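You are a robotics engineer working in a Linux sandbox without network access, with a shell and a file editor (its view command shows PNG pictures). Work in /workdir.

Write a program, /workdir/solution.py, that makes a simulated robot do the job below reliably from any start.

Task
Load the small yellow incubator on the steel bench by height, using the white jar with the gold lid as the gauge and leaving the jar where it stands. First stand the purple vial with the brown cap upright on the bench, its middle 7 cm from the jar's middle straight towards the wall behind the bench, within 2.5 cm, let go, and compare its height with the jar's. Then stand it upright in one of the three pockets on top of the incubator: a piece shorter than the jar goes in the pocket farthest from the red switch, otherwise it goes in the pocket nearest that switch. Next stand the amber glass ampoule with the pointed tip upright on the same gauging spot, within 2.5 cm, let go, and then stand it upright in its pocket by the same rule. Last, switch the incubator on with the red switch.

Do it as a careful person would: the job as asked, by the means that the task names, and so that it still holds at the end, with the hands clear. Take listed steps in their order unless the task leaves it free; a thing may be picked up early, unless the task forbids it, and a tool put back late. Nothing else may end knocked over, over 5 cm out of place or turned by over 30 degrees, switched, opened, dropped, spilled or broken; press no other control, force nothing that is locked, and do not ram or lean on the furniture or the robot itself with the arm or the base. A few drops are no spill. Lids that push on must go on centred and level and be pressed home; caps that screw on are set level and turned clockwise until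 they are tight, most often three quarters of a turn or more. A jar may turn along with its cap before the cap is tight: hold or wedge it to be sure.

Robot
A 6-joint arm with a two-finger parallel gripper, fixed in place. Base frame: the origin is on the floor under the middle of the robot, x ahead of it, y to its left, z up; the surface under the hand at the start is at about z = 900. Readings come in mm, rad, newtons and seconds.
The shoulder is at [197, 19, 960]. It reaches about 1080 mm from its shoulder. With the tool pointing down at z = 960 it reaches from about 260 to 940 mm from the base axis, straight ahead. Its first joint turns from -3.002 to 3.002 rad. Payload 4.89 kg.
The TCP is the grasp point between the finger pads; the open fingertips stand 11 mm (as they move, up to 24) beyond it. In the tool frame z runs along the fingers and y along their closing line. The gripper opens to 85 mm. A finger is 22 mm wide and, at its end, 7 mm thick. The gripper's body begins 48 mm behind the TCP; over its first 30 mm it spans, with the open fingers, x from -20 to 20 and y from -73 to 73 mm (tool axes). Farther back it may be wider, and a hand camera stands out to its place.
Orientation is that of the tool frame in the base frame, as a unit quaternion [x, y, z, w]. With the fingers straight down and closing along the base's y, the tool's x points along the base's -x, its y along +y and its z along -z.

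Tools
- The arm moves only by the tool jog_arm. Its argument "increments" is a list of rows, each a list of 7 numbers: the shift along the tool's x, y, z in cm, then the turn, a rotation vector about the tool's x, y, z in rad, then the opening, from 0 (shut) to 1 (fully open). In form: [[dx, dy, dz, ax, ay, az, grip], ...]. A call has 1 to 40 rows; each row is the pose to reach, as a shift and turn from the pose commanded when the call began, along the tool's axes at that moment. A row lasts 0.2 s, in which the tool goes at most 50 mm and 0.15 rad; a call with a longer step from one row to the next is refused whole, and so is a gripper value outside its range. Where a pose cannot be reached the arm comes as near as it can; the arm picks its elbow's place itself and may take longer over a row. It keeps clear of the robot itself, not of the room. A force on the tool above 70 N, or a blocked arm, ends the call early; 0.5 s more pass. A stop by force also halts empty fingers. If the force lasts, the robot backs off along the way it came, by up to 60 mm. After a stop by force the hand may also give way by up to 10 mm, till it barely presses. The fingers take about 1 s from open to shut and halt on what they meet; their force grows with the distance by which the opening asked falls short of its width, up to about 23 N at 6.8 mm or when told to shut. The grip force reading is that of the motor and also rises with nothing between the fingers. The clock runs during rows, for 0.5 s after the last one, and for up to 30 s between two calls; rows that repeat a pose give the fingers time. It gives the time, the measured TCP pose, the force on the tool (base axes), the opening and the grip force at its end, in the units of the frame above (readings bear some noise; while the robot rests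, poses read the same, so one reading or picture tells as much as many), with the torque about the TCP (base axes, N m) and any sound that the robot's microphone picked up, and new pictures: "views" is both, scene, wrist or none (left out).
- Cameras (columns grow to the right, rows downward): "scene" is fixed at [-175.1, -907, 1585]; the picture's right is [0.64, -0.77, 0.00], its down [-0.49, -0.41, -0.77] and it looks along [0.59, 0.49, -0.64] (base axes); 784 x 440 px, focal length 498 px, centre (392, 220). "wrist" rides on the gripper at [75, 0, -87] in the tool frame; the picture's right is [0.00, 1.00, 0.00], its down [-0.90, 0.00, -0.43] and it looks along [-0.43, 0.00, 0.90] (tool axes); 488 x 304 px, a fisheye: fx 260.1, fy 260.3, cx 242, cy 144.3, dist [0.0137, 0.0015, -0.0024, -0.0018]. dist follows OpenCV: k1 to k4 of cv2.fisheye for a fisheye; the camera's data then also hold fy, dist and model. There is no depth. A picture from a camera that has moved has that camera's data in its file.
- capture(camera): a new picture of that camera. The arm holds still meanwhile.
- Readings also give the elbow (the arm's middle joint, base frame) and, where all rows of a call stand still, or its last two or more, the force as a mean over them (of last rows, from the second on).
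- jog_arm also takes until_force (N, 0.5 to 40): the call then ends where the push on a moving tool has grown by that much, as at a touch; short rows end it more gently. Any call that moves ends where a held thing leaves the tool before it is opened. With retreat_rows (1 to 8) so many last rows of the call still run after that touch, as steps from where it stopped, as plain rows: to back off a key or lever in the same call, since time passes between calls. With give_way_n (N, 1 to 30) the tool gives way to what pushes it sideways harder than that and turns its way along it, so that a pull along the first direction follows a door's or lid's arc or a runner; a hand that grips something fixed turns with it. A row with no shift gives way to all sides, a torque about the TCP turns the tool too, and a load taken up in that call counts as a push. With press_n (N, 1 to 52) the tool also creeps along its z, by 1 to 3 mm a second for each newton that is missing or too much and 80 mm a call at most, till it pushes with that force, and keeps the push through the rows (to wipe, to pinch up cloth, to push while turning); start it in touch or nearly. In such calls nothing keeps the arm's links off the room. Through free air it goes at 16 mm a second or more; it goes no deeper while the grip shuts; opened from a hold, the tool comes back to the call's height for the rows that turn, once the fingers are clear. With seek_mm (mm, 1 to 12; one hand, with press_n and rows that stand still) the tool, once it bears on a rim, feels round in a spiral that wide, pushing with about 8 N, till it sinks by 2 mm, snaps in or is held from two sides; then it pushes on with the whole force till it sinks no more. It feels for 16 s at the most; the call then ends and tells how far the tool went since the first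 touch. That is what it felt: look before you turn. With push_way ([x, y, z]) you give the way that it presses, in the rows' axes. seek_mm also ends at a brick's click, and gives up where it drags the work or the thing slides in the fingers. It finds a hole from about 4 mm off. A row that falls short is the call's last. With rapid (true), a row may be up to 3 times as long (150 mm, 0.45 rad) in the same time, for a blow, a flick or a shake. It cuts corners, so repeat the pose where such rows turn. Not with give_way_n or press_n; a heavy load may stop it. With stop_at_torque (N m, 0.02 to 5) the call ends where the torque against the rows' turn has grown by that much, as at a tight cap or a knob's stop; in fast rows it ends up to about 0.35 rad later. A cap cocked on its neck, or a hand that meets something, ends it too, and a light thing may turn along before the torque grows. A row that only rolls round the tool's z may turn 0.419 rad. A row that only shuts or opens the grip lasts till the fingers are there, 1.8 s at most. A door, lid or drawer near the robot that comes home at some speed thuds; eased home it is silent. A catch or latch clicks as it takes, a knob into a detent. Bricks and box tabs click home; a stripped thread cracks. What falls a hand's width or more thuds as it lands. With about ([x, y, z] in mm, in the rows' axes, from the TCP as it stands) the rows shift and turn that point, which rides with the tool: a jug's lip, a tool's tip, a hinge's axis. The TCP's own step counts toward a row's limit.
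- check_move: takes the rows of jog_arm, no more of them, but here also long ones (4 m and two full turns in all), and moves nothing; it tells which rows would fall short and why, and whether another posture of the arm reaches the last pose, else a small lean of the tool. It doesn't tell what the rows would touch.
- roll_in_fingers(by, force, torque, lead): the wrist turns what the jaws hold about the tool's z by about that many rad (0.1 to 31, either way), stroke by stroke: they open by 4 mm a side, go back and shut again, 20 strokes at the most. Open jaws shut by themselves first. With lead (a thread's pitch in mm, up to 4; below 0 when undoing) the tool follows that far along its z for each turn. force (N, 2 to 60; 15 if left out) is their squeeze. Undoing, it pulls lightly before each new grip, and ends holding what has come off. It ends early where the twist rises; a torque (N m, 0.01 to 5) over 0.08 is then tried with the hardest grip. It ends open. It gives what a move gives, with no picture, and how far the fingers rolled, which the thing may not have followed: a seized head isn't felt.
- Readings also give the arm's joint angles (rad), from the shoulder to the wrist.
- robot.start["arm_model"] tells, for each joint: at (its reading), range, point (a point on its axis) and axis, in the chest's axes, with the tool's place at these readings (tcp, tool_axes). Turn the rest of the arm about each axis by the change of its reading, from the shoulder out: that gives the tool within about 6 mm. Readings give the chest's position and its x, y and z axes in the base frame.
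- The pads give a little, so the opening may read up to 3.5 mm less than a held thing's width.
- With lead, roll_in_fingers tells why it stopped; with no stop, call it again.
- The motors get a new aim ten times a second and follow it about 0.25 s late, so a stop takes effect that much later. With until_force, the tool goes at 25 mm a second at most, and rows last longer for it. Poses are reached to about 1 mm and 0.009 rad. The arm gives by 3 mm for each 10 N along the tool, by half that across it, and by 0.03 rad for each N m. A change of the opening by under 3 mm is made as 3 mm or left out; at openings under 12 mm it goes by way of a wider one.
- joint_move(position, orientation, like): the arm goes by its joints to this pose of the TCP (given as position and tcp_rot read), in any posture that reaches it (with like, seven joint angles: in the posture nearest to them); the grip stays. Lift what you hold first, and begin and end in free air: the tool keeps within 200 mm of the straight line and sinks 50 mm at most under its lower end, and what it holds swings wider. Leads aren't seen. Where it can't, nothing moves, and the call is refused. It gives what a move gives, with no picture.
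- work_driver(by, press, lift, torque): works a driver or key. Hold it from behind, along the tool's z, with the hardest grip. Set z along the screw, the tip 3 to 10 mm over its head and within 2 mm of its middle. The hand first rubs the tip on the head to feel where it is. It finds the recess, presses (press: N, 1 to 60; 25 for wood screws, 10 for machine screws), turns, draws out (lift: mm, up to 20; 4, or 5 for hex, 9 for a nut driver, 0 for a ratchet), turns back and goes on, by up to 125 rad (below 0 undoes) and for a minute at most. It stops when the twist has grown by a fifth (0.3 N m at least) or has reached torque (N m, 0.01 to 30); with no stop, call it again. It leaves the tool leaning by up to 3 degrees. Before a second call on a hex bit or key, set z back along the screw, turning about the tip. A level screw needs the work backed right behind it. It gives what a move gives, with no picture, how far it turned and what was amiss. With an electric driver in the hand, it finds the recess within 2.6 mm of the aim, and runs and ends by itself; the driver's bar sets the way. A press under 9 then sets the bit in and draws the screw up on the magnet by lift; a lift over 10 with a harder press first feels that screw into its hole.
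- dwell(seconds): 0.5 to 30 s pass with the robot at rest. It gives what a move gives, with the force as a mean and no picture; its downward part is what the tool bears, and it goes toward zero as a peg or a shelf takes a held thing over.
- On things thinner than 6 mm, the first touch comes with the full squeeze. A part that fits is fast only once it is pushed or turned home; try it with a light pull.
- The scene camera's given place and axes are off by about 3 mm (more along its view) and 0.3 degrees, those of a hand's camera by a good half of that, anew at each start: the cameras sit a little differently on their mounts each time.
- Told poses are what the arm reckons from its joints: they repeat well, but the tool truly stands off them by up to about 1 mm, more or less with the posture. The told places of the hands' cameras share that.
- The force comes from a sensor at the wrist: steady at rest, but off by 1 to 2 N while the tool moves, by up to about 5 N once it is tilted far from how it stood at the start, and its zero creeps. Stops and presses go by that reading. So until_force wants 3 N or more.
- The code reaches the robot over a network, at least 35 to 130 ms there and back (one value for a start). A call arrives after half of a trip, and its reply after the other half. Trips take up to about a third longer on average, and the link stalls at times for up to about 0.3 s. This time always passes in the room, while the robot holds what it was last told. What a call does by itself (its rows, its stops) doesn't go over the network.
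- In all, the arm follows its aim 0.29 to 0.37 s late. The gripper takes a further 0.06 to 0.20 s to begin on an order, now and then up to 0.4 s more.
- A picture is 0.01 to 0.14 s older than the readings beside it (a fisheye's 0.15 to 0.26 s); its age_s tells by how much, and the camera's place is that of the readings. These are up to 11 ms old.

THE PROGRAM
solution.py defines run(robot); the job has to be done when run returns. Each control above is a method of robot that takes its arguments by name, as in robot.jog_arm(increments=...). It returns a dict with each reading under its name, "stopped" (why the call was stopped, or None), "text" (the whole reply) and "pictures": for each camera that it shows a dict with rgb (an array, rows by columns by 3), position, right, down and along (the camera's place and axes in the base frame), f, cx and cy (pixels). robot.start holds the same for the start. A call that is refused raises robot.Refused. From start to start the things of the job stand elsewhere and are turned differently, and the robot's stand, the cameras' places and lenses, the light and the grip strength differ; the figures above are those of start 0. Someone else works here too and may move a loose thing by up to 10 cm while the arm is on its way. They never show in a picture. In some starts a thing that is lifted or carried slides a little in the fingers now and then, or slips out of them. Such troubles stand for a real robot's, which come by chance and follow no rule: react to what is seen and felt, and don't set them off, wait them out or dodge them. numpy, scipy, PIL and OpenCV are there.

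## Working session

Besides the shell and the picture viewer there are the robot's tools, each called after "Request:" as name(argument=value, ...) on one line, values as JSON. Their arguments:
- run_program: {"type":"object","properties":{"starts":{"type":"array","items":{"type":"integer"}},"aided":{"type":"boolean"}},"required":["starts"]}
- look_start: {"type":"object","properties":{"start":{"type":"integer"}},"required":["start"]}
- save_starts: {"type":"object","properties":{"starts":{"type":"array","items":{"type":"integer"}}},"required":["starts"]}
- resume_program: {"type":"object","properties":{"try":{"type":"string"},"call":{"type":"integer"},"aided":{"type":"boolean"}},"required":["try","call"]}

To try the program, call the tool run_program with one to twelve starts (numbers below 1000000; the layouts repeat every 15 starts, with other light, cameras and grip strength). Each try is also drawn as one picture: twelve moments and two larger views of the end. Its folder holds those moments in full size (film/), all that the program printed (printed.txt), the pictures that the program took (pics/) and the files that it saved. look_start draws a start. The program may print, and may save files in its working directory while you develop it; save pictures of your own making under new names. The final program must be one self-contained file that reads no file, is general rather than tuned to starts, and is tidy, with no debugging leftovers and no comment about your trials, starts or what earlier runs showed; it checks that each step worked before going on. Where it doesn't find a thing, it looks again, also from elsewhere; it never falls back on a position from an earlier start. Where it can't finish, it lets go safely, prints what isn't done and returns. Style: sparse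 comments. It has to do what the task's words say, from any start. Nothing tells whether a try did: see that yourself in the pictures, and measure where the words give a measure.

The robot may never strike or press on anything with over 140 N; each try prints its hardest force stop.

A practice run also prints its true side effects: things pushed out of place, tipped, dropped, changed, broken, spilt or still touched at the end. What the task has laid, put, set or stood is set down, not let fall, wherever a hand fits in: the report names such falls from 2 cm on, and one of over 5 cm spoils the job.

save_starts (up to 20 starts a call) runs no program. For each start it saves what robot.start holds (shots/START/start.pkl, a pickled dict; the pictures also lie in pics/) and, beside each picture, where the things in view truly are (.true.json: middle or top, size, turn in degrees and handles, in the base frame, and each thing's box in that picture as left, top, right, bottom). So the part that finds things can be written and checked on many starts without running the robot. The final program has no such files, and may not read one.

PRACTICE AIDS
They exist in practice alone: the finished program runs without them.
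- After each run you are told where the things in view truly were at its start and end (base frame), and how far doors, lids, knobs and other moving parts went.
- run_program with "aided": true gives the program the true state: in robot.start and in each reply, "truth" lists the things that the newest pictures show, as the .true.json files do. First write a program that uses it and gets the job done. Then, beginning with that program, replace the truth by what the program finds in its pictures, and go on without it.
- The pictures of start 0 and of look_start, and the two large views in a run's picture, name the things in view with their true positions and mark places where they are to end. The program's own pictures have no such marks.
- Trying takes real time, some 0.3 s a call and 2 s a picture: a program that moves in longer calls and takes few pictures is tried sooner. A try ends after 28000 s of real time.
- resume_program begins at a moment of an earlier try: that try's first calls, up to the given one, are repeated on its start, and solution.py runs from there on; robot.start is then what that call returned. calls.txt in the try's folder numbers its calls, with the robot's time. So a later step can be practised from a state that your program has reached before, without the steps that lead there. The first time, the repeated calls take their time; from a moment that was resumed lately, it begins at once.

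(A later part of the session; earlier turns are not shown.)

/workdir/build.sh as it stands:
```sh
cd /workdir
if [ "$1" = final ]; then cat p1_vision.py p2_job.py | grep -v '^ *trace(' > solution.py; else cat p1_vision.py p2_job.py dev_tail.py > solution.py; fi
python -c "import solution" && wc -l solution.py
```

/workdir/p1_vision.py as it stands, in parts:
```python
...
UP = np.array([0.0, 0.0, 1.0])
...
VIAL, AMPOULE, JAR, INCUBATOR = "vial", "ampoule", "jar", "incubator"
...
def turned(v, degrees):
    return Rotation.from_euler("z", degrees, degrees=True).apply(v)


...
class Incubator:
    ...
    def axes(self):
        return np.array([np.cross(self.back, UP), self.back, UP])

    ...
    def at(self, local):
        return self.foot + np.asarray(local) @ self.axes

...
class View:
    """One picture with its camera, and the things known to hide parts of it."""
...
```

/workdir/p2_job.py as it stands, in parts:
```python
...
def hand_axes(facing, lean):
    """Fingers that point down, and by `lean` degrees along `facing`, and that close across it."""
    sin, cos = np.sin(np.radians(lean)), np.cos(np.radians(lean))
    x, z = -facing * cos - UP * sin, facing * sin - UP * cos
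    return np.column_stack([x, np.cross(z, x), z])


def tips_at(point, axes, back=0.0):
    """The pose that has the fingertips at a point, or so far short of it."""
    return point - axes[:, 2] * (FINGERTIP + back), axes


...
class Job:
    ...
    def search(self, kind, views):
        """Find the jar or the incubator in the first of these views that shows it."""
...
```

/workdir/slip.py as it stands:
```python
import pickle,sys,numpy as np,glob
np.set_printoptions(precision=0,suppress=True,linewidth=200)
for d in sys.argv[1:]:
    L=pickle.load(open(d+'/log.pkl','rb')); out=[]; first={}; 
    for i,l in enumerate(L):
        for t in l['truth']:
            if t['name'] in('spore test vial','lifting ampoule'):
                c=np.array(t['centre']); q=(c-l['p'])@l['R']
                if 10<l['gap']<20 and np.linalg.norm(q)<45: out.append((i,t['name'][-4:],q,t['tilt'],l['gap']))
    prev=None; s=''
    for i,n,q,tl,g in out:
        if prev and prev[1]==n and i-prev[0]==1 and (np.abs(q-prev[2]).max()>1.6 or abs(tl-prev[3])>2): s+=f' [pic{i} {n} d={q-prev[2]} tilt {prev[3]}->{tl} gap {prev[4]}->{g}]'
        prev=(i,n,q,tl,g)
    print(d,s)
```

Request:
run_program(starts=[14,13,20], aided=true)

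```text
start 14: the program ran to its end; ended at 477 s after 326 calls; force stops 0; side effects: ampoule tipped; spore vial tipped; ampoule was dropped, not set down; picture: runs/010_start14/film.png
truly, at the start (base frame, mm): spore test vial middle [463.0, -279.0, 924.0], turned -136.0 degrees; sterilizing bench top top [559.0, -191.0, 900.0], turned -135.0 degrees; test incubator left pocket top [477.0, -655.0, 945.0], turned -135.0 degrees; lifting ampoule middle [552.0, -189.0, 928.0], turned 121.0 degrees; test incubator right pocket top [429.0, -703.0, 945.0], turned -135.0 degrees; test incubator power switch middle [371.0, -668.0, 942.0], turned to -7.0 degrees (shut -7.0, open 7.0); steam sterilizer door bolt middle [687.0, -199.0, 1135.0], slid to 0.0 (shut 0.0, open 30.0); steam sterilizer program dial middle [619.0, -265.0, 1050.0], turned to 0.0 degrees (shut 0.0, open 60.0); steam sterilizer start button middle [627.0, -273.0, 960.0], slid to -0.0 (shut 0.0, open 3.0); steam sterilizer door middle [785.0, -132.0, 1051.0], turned to 0.0 degrees (shut 0.0, open 105.0); steam sterilizer dip tube middle [587.0, -460.0, 1034.0], slid to -0.0 (shut 0.0, open 110.0)
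truly, at the end (base frame, mm): spore test vial middle [335.0, -481.0, 908.0], turned 134.0 degrees; sterilizing bench top top [559.0, -191.0, 900.0], turned -135.0 degrees; test incubator left pocket top [477.0, -655.0, 945.0], turned -135.0 degrees; lifting ampoule middle [417.0, -406.0, 908.0], turned 153.0 degrees; test incubator right pocket top [429.0, -703.0, 945.0], turned -135.0 degrees; test incubator power switch middle [371.0, -668.0, 942.0], turned to -7.0 degrees (shut -7.0, open 7.0); steam sterilizer dip tube middle [587.0, -460.0, 1034.0], slid to -0.0 (shut 0.0, open 110.0); sterilizer feed cup middle [587.0, -460.0, 945.0], turned 135.0 degrees; steam sterilizer program dial middle [619.0, -265.0, 1050.0], turned to 0.0 degrees (shut 0.0, open 60.0); steam sterilizer start button middle [627.0, -273.0, 960.0], slid to -0.0 (shut 0.0, open 3.0); test incubator middle [437.0, -663.0, 933.0], turned -135.0 degrees; steam sterilizer door bolt middle [687.0, -199.0, 1135.0], slid to 0.0 (shut 0.0, open 30.0); steam sterilizer middle [825.0, -335.0, 1045.0], turned -135.0 degrees; lid of the jar of firming cream middle [141.0, -636.0, 948.0], turned 135.0 degrees; jar of firming cream middle [141.0, -636.0, 925.0], turned 135.0 degrees; steam sterilizer door middle [785.0, -132.0, 1051.0], turned to 0.0 degrees (shut 0.0, open 105.0)
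truly, parts that move: test incubator power switch turns from -7 (shut) to 7 (open) degrees: -7 at the start, -7 to -7 on the way, -7 at the end; steam sterilizer door bolt slides from 0 (shut) to 30 (open) mm: 0 at the start, 0 to 0 on the way, 0 at the end; steam sterilizer program dial turns from 0 (shut) to 60 (open) degrees: 0 at the start, 0 to 0 on the way, 0 at the end; steam sterilizer start button slides from 0 (shut) to 3 (open) mm: -0 at the start, -0 to -0 on the way, -0 at the end; steam sterilizer door turns from 0 (shut) to 105 (open) degrees: 0 at the start, 0 to 0 on the way, 0 at the end; steam sterilizer dip tube slides from 0 (shut) to 110 (open) mm: -0 at the start, -0 to -0 on the way, -0 at the end; sterilizing bench third stack top drawer slides from 0 (shut) to 359 (open) mm: 0 at the start, 0 to 0 on the way, 0 at the end; sterilizing bench fourth stack top drawer slides from 0 (shut) to 359 (open) mm: 0 at the start, 0 to 0 on the way, 0 at the end
>>> drop vial 10 [([-2.0, -2.0, 24.0], 0), ([-2.0, -2.0, 24.0], 0), ([-2.0, -2.0, 24.0], 0)]
>>> drop ampoule 10 [([-1.0, -2.0, 28.0], 0), ([-1.0, -2.0, 28.0], 0), ([-1.0, -2.0, 28.0], 0)]
>>> drop vial 20 [([-23.0, -2.0, 8.0], 87), ([-23.0, -2.0, 8.0], 87), ([-23.0, -2.0, 8.0], 87)]
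>>> drop ampoule 20 [([-0.0, -2.0, 28.0], 0), ([-0.0, -2.0, 28.0], 0), ([-0.0, -2.0, 28.0], 0)]
>>> drop vial 35 [([28.0, -5.0, 8.0], 87), ([28.0, -5.0, 8.0], 87), ([28.0, -5.0, 8.0], 87)]
>>> drop ampoule 35 [([1.0, -3.0, 28.0], 0), ([1.0, -3.0, 28.0], 0), ([1.0, -3.0, 28.0], 0)]
>>> drop vial 50 [([-51.0, -2.0, 8.0], 87), ([-51.0, -2.0, 8.0], 87), ([-51.0, -2.0, 8.0], 87)]
>>> drop ampoule 50 [([-0.0, -2.0, 28.0], 0), ([-0.0, -2.0, 28.0], 0), ([-0.0, -2.0, 28.0], 0)]
>>> drop vial 70 [([36.0, 4.0, 8.0], 87), ([36.0, 4.0, 8.0], 87), ([36.0, 4.0, 8.0], 87)]
>>> drop ampoule 70 [([-33.0, 9.0, 8.0], 90), ([-33.0, 9.0, 8.0], 90), ([-33.0, 9.0, 8.0], 90)]

start 13: the program ran to its end; ended at 680 s after 444 calls; force stops 1, the hardest at 70 N; side effects: ampoule tipped; spore vial tipped; sterilizer bolt was changed; spore vial was dropped, not set down; picture: runs/010_start13/film.png
truly, at the start (base frame, mm): spore test vial middle [347.0, -384.0, 924.0], turned -34.0 degrees; sterilizing bench top top [523.0, -226.0, 900.0], turned -135.0 degrees; test incubator left pocket top [441.0, -690.0, 945.0], turned -135.0 degrees; lifting ampoule middle [294.0, -591.0, 928.0], turned -151.0 degrees; test incubator right pocket top [393.0, -738.0, 945.0], turned -135.0 degrees; test incubator power switch middle [335.0, -703.0, 942.0], turned to -7.0 degrees (shut -7.0, open 7.0); lid of the jar of firming cream middle [106.0, -672.0, 948.0], turned 135.0 degrees; jar of firming cream middle [106.0, -672.0, 925.0], turned 135.0 degrees
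truly, at the end (base frame, mm): spore test vial middle [219.0, -599.0, 908.0], turned -40.0 degrees; sterilizing bench top top [523.0, -226.0, 900.0], turned -135.0 degrees; test incubator left pocket top [441.0, -690.0, 945.0], turned -135.0 degrees; lifting ampoule middle [437.0, -378.0, 908.0], turned 133.0 degrees; test incubator right pocket top [393.0, -738.0, 945.0], turned -135.0 degrees; test incubator power switch middle [335.0, -703.0, 942.0], turned to -7.0 degrees (shut -7.0, open 7.0); steam sterilizer program dial middle [586.0, -299.0, 1050.0], turned to 0.0 degrees (shut 0.0, open 60.0); steam sterilizer dip tube middle [553.0, -493.0, 1034.0], slid to -0.0 (shut 0.0, open 110.0); steam sterilizer start button middle [594.0, -307.0, 960.0], slid to -0.0 (shut 0.0, open 3.0); sterilizer feed cup middle [552.0, -495.0, 945.0], turned 135.0 degrees; steam sterilizer door bolt middle [677.0, -212.0, 1135.0], slid to 30.0 (shut 0.0, open 30.0); sterilizing bench third stack top drawer middle [582.0, -285.0, 744.0], slid to 0.0 (shut 0.0, open 359.0); test incubator middle [401.0, -698.0, 933.0], turned -135.0 degrees; steam sterilizer door middle [754.0, -167.0, 1051.0], turned to 0.0 degrees (shut 0.0, open 105.0); steam sterilizer middle [792.0, -370.0, 1045.0], turned -135.0 degrees
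truly, parts that move: test incubator power switch turns from -7 (shut) to 7 (open) degrees: -7 at the start, -7 to -7 on the way, -7 at the end; steam sterilizer dip tube slides from 0 (shut) to 110 (open) mm: -0 at the start, -0 to -0 on the way, -0 at the end; sterilizing bench fourth stack top drawer slides from 0 (shut) to 359 (open) mm: 0 at the start, 0 to 0 on the way, 0 at the end; steam sterilizer program dial turns from 0 (shut) to 60 (open) degrees: 0 at the start, 0 to 0 on the way, 0 at the end; water still lid turns from 0 (shut) to 100 (open) degrees: -0 at the start, -0 to -0 on the way, -0 at the end; steam sterilizer start button slides from 0 (shut) to 3 (open) mm: -0 at the start, -0 to -0 on the way, -0 at the end; steam sterilizer door bolt slides from 0 (shut) to 30 (open) mm: 0 at the start, 0 to 30 on the way, 30 at the end; sterilizing bench third stack top drawer slides from 0 (shut) to 359 (open) mm: 0 at the start, 0 to 0 on the way, 0 at the end
>>> drop vial 10 [([21.0, -3.0, 8.0], 87), ([21.0, -3.0, 8.0], 87), ([21.0, -3.0, 8.0], 87)]
>>> drop ampoule 10 [([4.0, -3.0, 28.0], 0), ([4.0, -3.0, 28.0], 0), ([4.0, -3.0, 28.0], 0)]
>>> Setback: stopped in row 5: the held thing left the tool; the commanded pose is now the measured one
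>>> drop vial 20 [([23.0, 5.0, 8.0], 87), ([23.0, 5.0, 8.0], 87), ([23.0, 5.0, 8.0], 87)]
>>> drop ampoule 20 [([-1.0, -2.0, 28.0], 0), ([-1.0, -2.0, 28.0], 0), ([-1.0, -2.0, 28.0], 0)]
>>> drop vial 35 [([-24.0, 2.0, 8.0], 87), ([-24.0, 2.0, 8.0], 87), ([-24.0, 2.0, 8.0], 87)]
>>> drop ampoule 35 [([1.0, -2.0, 28.0], 0), ([1.0, -2.0, 28.0], 0), ([1.0, -2.0, 28.0], 0)]
>>> drop vial 50 [([-55.0, -3.0, 8.0], 87), ([-55.0, -3.0, 8.0], 87), ([-55.0, -3.0, 8.0], 87)]
>>> drop ampoule 50 [([41.0, -12.0, 8.0], 90), ([41.0, -12.0, 8.0], 90), ([41.0, -12.0, 8.0], 90)]
>>> drop vial 70 [([-81.0, 7.0, 8.0], 87), ([-81.0, 7.0, 8.0], 87), ([-81.0, 7.0, 8.0], 87)]
>>> Setback: stopped in row 10: the arm was blocked (hand on something outside); the commanded pose is now the measured one
>>> Setback: stopped in row 10: the force on the tool passed its limit at 70 N (the readings are from after the stop); the commanded pose is now the measured one
>>> Setback: stopped in row 10: the arm was blocked (hand on something outside); the commanded pose is now the measured one
>>> Setback: a pose is out of reach
>>> Setback: a pose is out of reach
>>> Not done: a pose is out of reach

start 20: the program ran to its end; ended at 19 s after 14 calls; force stops 0; side effects: none; picture: runs/010_start20/film.png
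truly, at the start (base frame, mm): spore test vial middle [250.0, -431.0, 924.0], turned 77.0 degrees; sterilizing bench top top [488.0, -191.0, 900.0], turned -135.0 degrees; test incubator left pocket top [406.0, -655.0, 945.0], turned -135.0 degrees; lifting ampoule middle [159.0, -377.0, 928.0], turned 16.0 degrees; test incubator right pocket top [358.0, -703.0, 945.0], turned -135.0 degrees; test incubator power switch middle [300.0, -668.0, 942.0], turned to -7.0 degrees (shut -7.0, open 7.0); glass beaker middle [-163.0, -884.0, 965.0], turned 135.0 degrees; lid of the jar of firming cream middle [71.0, -636.0, 948.0], turned 135.0 degrees; jar of firming cream middle [71.0, -636.0, 925.0], turned 135.0 degrees
truly, at the end (base frame, mm): spore test vial middle [250.0, -431.0, 924.0], turned 77.0 degrees; test incubator left pocket top [406.0, -655.0, 945.0], turned -135.0 degrees; lifting ampoule middle [159.0, -377.0, 928.0], turned 16.0 degrees; test incubator right pocket top [358.0, -703.0, 945.0], turned -135.0 degrees; test incubator power switch middle [300.0, -668.0, 942.0], turned to -7.0 degrees (shut -7.0, open 7.0); glass beaker middle [-163.0, -884.0, 965.0], turned 135.0 degrees; lid of the jar of firming cream middle [71.0, -636.0, 948.0], turned 135.0 degrees; jar of firming cream middle [71.0, -636.0, 925.0], turned 135.0 degrees
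truly, parts that move: test incubator power switch turns from -7 (shut) to 7 (open) degrees: -7 at the start, -7 to -7 on the way, -7 at the end; water still start button slides from 0 (shut) to 3 (open) mm: -0 at the start, -0 to -0 on the way, -0 at the end
>>> Setback: a pose is out of reach
>>> Setback: a pose is out of reach
>>> Setback: a pose is out of reach
>>> Setback: a pose is out of reach
>>> Setback: a pose is out of reach
>>> Not done: a pose is out of reach
```

```bash
cd /workdir; head -9 runs/010_start20/trace.txt | cut -c1-170; echo; grep -h 'calibrate \[' runs/010_*/trace.txt | grep -v '^c' | cut -c1-200; echo; grep -n -B12 -m1 'arm was blocked' runs/010_start13/trace.txt | cut -c1-190; echo; grep -n -B8 -A14 -m1 'held thing left' runs/010_start13/trace.txt | cut -c1-170; python slip.py runs/010_*
```

```text
c1 pic0 _do/survey/search/scene st vial[250.0, -431.0, 924.0]/0 ampoule[159.0, -377.0, 928.0]/0 g cream[71.0, -636.0, 925.0]/0
c2 t2 _do/survey/lookouts/fly [-266.3, -728.6, 1124.1] F[-0.1, 1.0, 0.7] gap 85.1 0.1  
c3 t2 _do/survey/lookouts/fly [-266.3, -728.6, 1124.2] F[0.0, 1.0, 0.8] gap 85.1 0.0  
c4 pic1 _do/survey/lookouts st vial[250.0, -431.0, 924.0]/0 ampoule[159.0, -377.0, 928.0]/0 g cream[71.0, -636.0, 925.0]/0
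c5 t4 _do/calibrate/look_at_incubator/travel [-266.3, -728.6, 1124.1] F[0.0, 1.1, 1.0] gap 85.1 0.1  
>>> Setback: a pose is out of reach
c6 t6 _do/recover [-266.3, -728.6, 1124.1] F[0.1, 0.9, 1.0] gap 42.4 0.0  
c7 t7 _do/calibrate/look_at_incubator/travel [-266.3, -728.6, 1124.1] F[0.1, 1.1, 0.8] gap 85.1 0.0  
>>> Setback: a pose is out of reach

   calibrate [ 4.190e+02 -7.152e+02 -4.000e+00  2.600e+00  7.000e-01] [0.1] [[416.5, -711.2, 0.1], [415.1, -717.7, -0.3], [414.3, -714.0, 0.0]]
   calibrate [ 453.9 -679.5   -4.4    1.4    3.8] [0.3] [[452.5, -674.3, 2.9], [448.8, -680.7, 3.0], [449.6, -677.3, 2.8]]

387-c364 pic137 _do/one/pick/stand_up/grasp/check_hold st vial[219.0, -599.0, 908.0]/87 ampoule[420.0, -374.0, 908.0]/90 cubator[401.0, -698.0, 933.0]/0
388-   hold [ 0.2 -0.5  0. ] 0.82
389-c365 t529 _do/one/pick/stand_up [414.8, -383.5, 998.0] F[0.2, -0.1, -1.0] gap 15.6 28.8  
390-c366 t530 _do/one/pick/stand_up [428.9, -383.6, 995.8] F[-0.2, 0.4, 0.1] gap 15.6 28.4  
391-c367 t532 _do/one/pick/stand_up [428.2, -382.8, 938.0] F[0.6, -1.0, 0.2] gap 15.6 28.6  
392-c368 t534 _do/one/pick/stand_up [428.0, -382.9, 926.3] F[0.4, 0.2, 0.4] gap 15.6 28.7 stopped in row 9: the force on the tool changed by as much as was asked; the commanded pose now lies
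393-c369 t536 _do/one/pick/stand_up/let_go [428.0, -382.9, 926.2] F[0.3, 0.1, 0.0] gap 33.4 0.0  
394-c370 t538 _do/one/pick/stand_up/let_go [428.5, -382.7, 986.4] F[0.3, 0.1, -0.2] gap 33.4 0.1  
395-c371 pic138 _do/one/pick/stand_up/confirm st vial[219.0, -599.0, 908.0]/87 ampoule[436.0, -376.0, 908.0]/90 cubator[401.0, -698.0, 933.0]/0
396-c372 t540 _do/one/pick/stand_up [428.9, -383.0, 1023.2] F[0.1, -0.3, -0.6] gap 33.4 0.1  
397-c373 t543 _do/one/pick/stand_up [429.0, -383.1, 1023.3] F[0.0, 0.1, -0.6] gap 33.4 0.1  
398-c374 t547 _do/one/pick/stand_up [429.0, -382.9, 1022.7] F[-0.1, 0.0, -0.2] gap 33.4 0.1  
399:c375 t549 _do/one/pick/stand_up/grasp [470.4, -339.8, 960.0] F[-6.3, 1.8, -0.2] gap 42.2 0.1 stopped in row 10: the arm was blocked (hand on something outside); the commanded pose is now

60-c59 pic25 _do/one/pick/stand_up/grasp/confirm st vial[285.0, -520.0, 908.0]/87 ampoule[412.0, -360.0, 928.0]/0 cubator[401.0, -698.0, 933.0]/0 g cream[106.0, -672.0, 9
61-c60 t81 _do/one/pick/stand_up/grasp [293.5, -511.0, 926.6] F[-0.2, -0.5, 0.5] gap 42.9 0.1  
62-c61 pic26 _do/one/pick/stand_up/grasp/confirm st vial[285.0, -520.0, 908.0]/87 ampoule[412.0, -360.0, 928.0]/0 cubator[401.0, -698.0, 933.0]/0 g cream[106.0, -672.0, 9
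63-c62 t83 _do/one/pick/stand_up/grasp [293.5, -511.0, 926.6] F[-0.2, -0.6, 0.4] gap 16.7 28.8  
64-c63 pic27 _do/one/pick/stand_up/grasp/check_hold st vial[284.0, -520.0, 908.0]/87 ampoule[412.0, -360.0, 928.0]/0 cubator[401.0, -698.0, 933.0]/0 g cream[106.0, -672.0
65-   hold [0.6 1.5 0. ] 0.88
66-c64 t85 _do/one/pick/stand_up [293.4, -510.5, 998.0] F[-0.2, -0.5, -0.8] gap 16.7 28.4  
67-c65 t86 _do/one/pick/stand_up [286.4, -523.8, 995.4] F[0.1, 0.0, 0.1] gap 16.7 28.8  
68:c66 t88 _do/one/pick/stand_up [286.4, -522.5, 937.9] F[0.2, -0.6, 0.3] gap 0.0 22.2 stopped in row 5: the held thing left the tool; the commanded pose is now the measu
69->>> Setback: stopped in row 5: the held thing left the tool; the commanded pose is now the measured one
70-c67 t90 _do/recover [286.6, -522.7, 937.7] F[0.3, -0.4, 0.3] gap 43.3 0.1  
71-c68 t92 _do/recover [286.2, -522.4, 1053.7] F[0.0, -0.2, 0.1] gap 43.3 0.1  
72-c69 t95 _do/one/pick/find_piece/look_at/travel [257.5, -490.9, 1048.6] F[-0.1, -0.3, -0.6] gap 43.3 0.1  
73-c70 pic28 _do/one/pick/find_piece/look_at st vial[234.0, -558.0, 908.0]/87 ampoule[412.0, -360.0, 928.0]/0 g cream[106.0, -672.0, 925.0]/0 cubator[401.0, -698.0, 933.0
74-c71 t97 _do/one/pick/find_piece/look_at/travel [219.9, -542.7, 1103.5] F[-0.1, 0.1, -0.2] gap 43.3 0.2  
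75-c72 pic29 _do/one/pick/find_piece/look_at st vial[234.0, -558.0, 908.0]/87 ampoule[412.0, -360.0, 928.0]/0 g cream[106.0, -672.0, 925.0]/0 cubator[401.0, -698.0, 933.0
76-c73 t99 _do/one/pick/find_piece/look_at/travel [206.4, -530.4, 1048.0] F[-0.2, 0.2, 0.4] gap 43.3 0.1  
77-c74 pic30 _do/one/pick/find_piece/look_at st vial[234.0, -558.0, 908.0]/87 ampoule[412.0, -360.0, 928.0]/0 g cream[106.0, -672.0, 925.0]/0 cubator[401.0, -698.0, 933.0
78-c75 t103 _do/one/pick/stand_up/grasp [224.8, -563.4, 981.4] F[-0.2, 0.2, 0.3] gap 43.3 0.0  
79-c76 pic31 _do/one/pick/stand_up/grasp/confirm st vial[234.0, -558.0, 908.0]/87 ampoule[412.0, -360.0, 928.0]/0 g cream[106.0, -672.0, 925.0]/0 cubator[401.0, -698.0, 9
80-c77 t106 _do/one/pick/stand_up/grasp [224.0, -562.4, 925.6] F[0.5, -0.7, -0.3] gap 43.3 0.0  
81-c78 pic32 _do/one/pick/stand_up/grasp/confirm st vial[234.0, -558.0, 908.0]/87 ampoule[412.0, -360.0, 928.0]/0 g cream[106.0, -672.0, 925.0]/0 cubator[401.0, -698.0, 9
82-c79 t108 _do/one/pick/stand_up/grasp [224.0, -562.5, 925.7] F[0.4, -0.8, -0.3] gap 16.7 28.5  
runs/010_start13  [pic39 vial d=[-0.  0.  0.] tilt 87->3 gap 16.7->16.7] [pic67 vial d=[1. 1. 1.] tilt 87->4 gap 16.7->16.7] [pic95 vial d=[-0.  1.  0.] tilt 87->2 gap 16.7->16.7] [pic123 vial d=[-1.  0.  1.] tilt 88->3 gap 16.7->16.7]
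runs/010_start14  [pic52 vial d=[ 0. -0.  0.] tilt 87->2 gap 16.8->16.8] [pic80 vial d=[ 0.  0. -0.] tilt 87->3 gap 16.8->16.8] [pic108 vial d=[ 0. -0. -1.] tilt 87->3 gap 16.8->16.8]
runs/010_start20 
```

View /workdir/runs/010_start13/film.png

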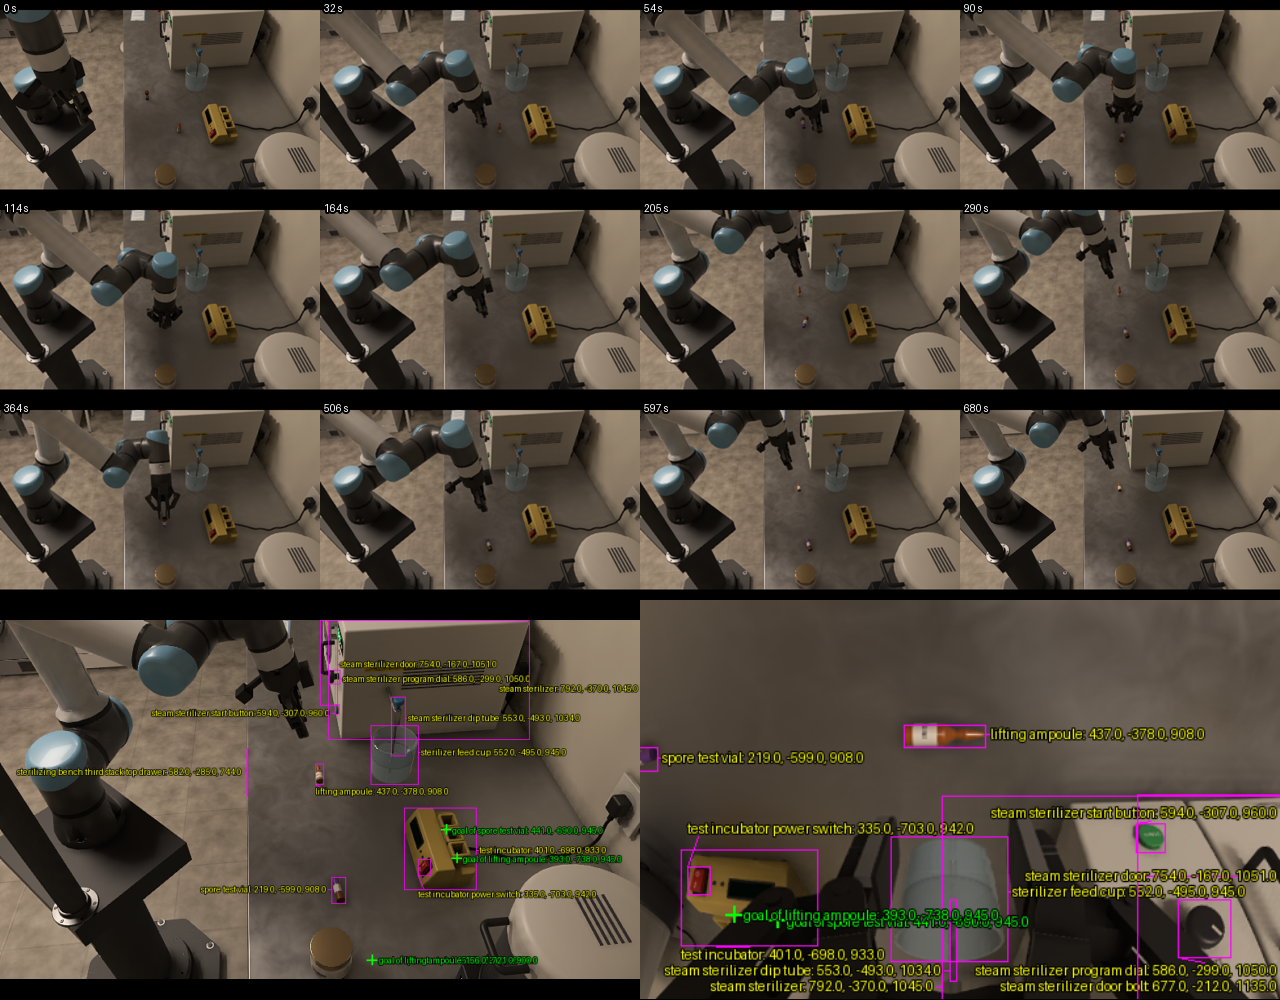

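```bash
cd /workdir && sh build.sh && cat >> solution.py <<'E'

def run(robot):
    j=Job(robot); a=j.arm; P=_print
    P(robot.start['joint angles'],robot.start['position'],robot.start['pictures']['scene']['position'])
    j.search(INCUBATOR,[View(robot.start['pictures']['scene'])]); inc=j.places[INCUBATOR]
    def chk(tag,p,R,n=8):
        w=np.r_[(p-a.position)@a.axes/10,Rotation.from_matrix(R@a.axes.T).as_rotvec()@a.axes]
        r=robot.check_move(increments=[[*(w*k/n).tolist(),1] for k in range(1,n+1)])
        P(tag,np.round(p),r['text'][:260].replace('\n',' '), list(r.keys()) if tag=='survey' else '')
    p,R=tips_at(inc.at([-20,-330,200]),hand_axes(inc.back,0))
    chk('survey',p,R,14)
    chk('survey no turn',p,a.axes,14)
    chk('down',a.position-UP*50,a.axes,2)
    chk('in',a.position*[.85,.85,1],a.axes,4)
    chk('turn',a.position,R,6)
    chk('arc',turned(a.position,20),a.axes,8)
E
```

```text
951 solution.py
```

Request:
run_program(starts=[20], aided=true)

```text
start 20: the program ran to its end; ended at 1 s after 6 calls; force stops 0; side effects: none; picture: runs/011_start20/film.png
truly, at the start (base frame, mm): spore test vial middle [250.0, -431.0, 924.0], turned 77.0 degrees; sterilizing bench top top [488.0, -191.0, 900.0], turned -135.0 degrees; test incubator left pocket top [406.0, -655.0, 945.0], turned -135.0 degrees; lifting ampoule middle [159.0, -377.0, 928.0], turned 16.0 degrees; test incubator right pocket top [358.0, -703.0, 945.0], turned -135.0 degrees; test incubator power switch middle [300.0, -668.0, 942.0], turned to -7.0 degrees (shut -7.0, open 7.0); glass beaker middle [-163.0, -884.0, 965.0], turned 135.0 degrees; lid of the jar of firming cream middle [71.0, -636.0, 948.0], turned 135.0 degrees; jar of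 firming cream middle [71.0, -636.0, 925.0], turned 135.0 degrees
truly, at the end (base frame, mm): spore test vial middle [250.0, -431.0, 924.0], turned 77.0 degrees; sterilizing bench top top [488.0, -191.0, 900.0], turned -135.0 degrees; test incubator left pocket top [406.0, -655.0, 945.0], turned -135.0 degrees; lifting ampoule middle [159.0, -377.0, 928.0], turned 16.0 degrees; test incubator right pocket top [358.0, -703.0, 945.0], turned -135.0 degrees; test incubator power switch middle [300.0, -668.0, 942.0], turned to -7.0 degrees (shut -7.0, open 7.0); glass beaker middle [-163.0, -884.0, 965.0], turned 135.0 degrees; lid of the jar of firming cream middle [71.0, -636.0, 948.0], turned 135.0 degrees; jar of firming cream middle [71.0, -636.0, 925.0], turned 135.0 degrees
truly, parts that move: test incubator power switch turns from -7 (shut) to 7 (open) degrees: -7 at the start, -7 to -7 on the way, -7 at the end
[-2.161, 0.939, 0.0, 0.134, 1.073, 1.571, -2.159] [-266.4, -728.7, 1156.6] [ 569.3 -311.4 1772.6]
survey [ 165. -437. 1124.] would fall short: row 1, 2, 3, 4, 5, 6, 7, 8, 9, 10, 11, 12, 13, 14 (row 1: the arm would meet the robot's body; short by 23.0 mm and 0.035 rad; another posture of the arm reaches the last pose) ['stopped', 'text', 'would fall short', 'truth', 'pictures']
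survey no turn [ 165. -437. 1124.] would fall short: row 1, 2, 3, 4, 5, 6, 7, 8, 9, 10, 11, 12, 13, 14 (row 1: the arm would meet the robot's body; short by 23.0 mm and 0.0 rad; another posture of the arm reaches the last pose) 
down [-266. -729. 1107.] would fall short: row 2 (row 2: the arm would meet the robot's body; short by 19.0 mm and 0.0 rad; no clear posture reaches the last pose from here) 
in [-226. -619. 1157.] would fall short: row 1, 2, 3, 4 (row 1: the arm would meet the robot's body; short by 18.0 mm and 0.0 rad; no clear posture reaches the last pose from here) 
turn [-266. -729. 1157.] every row is in reach 
arc [-1.000e+00 -7.760e+02  1.157e+03] every row is in reach
```

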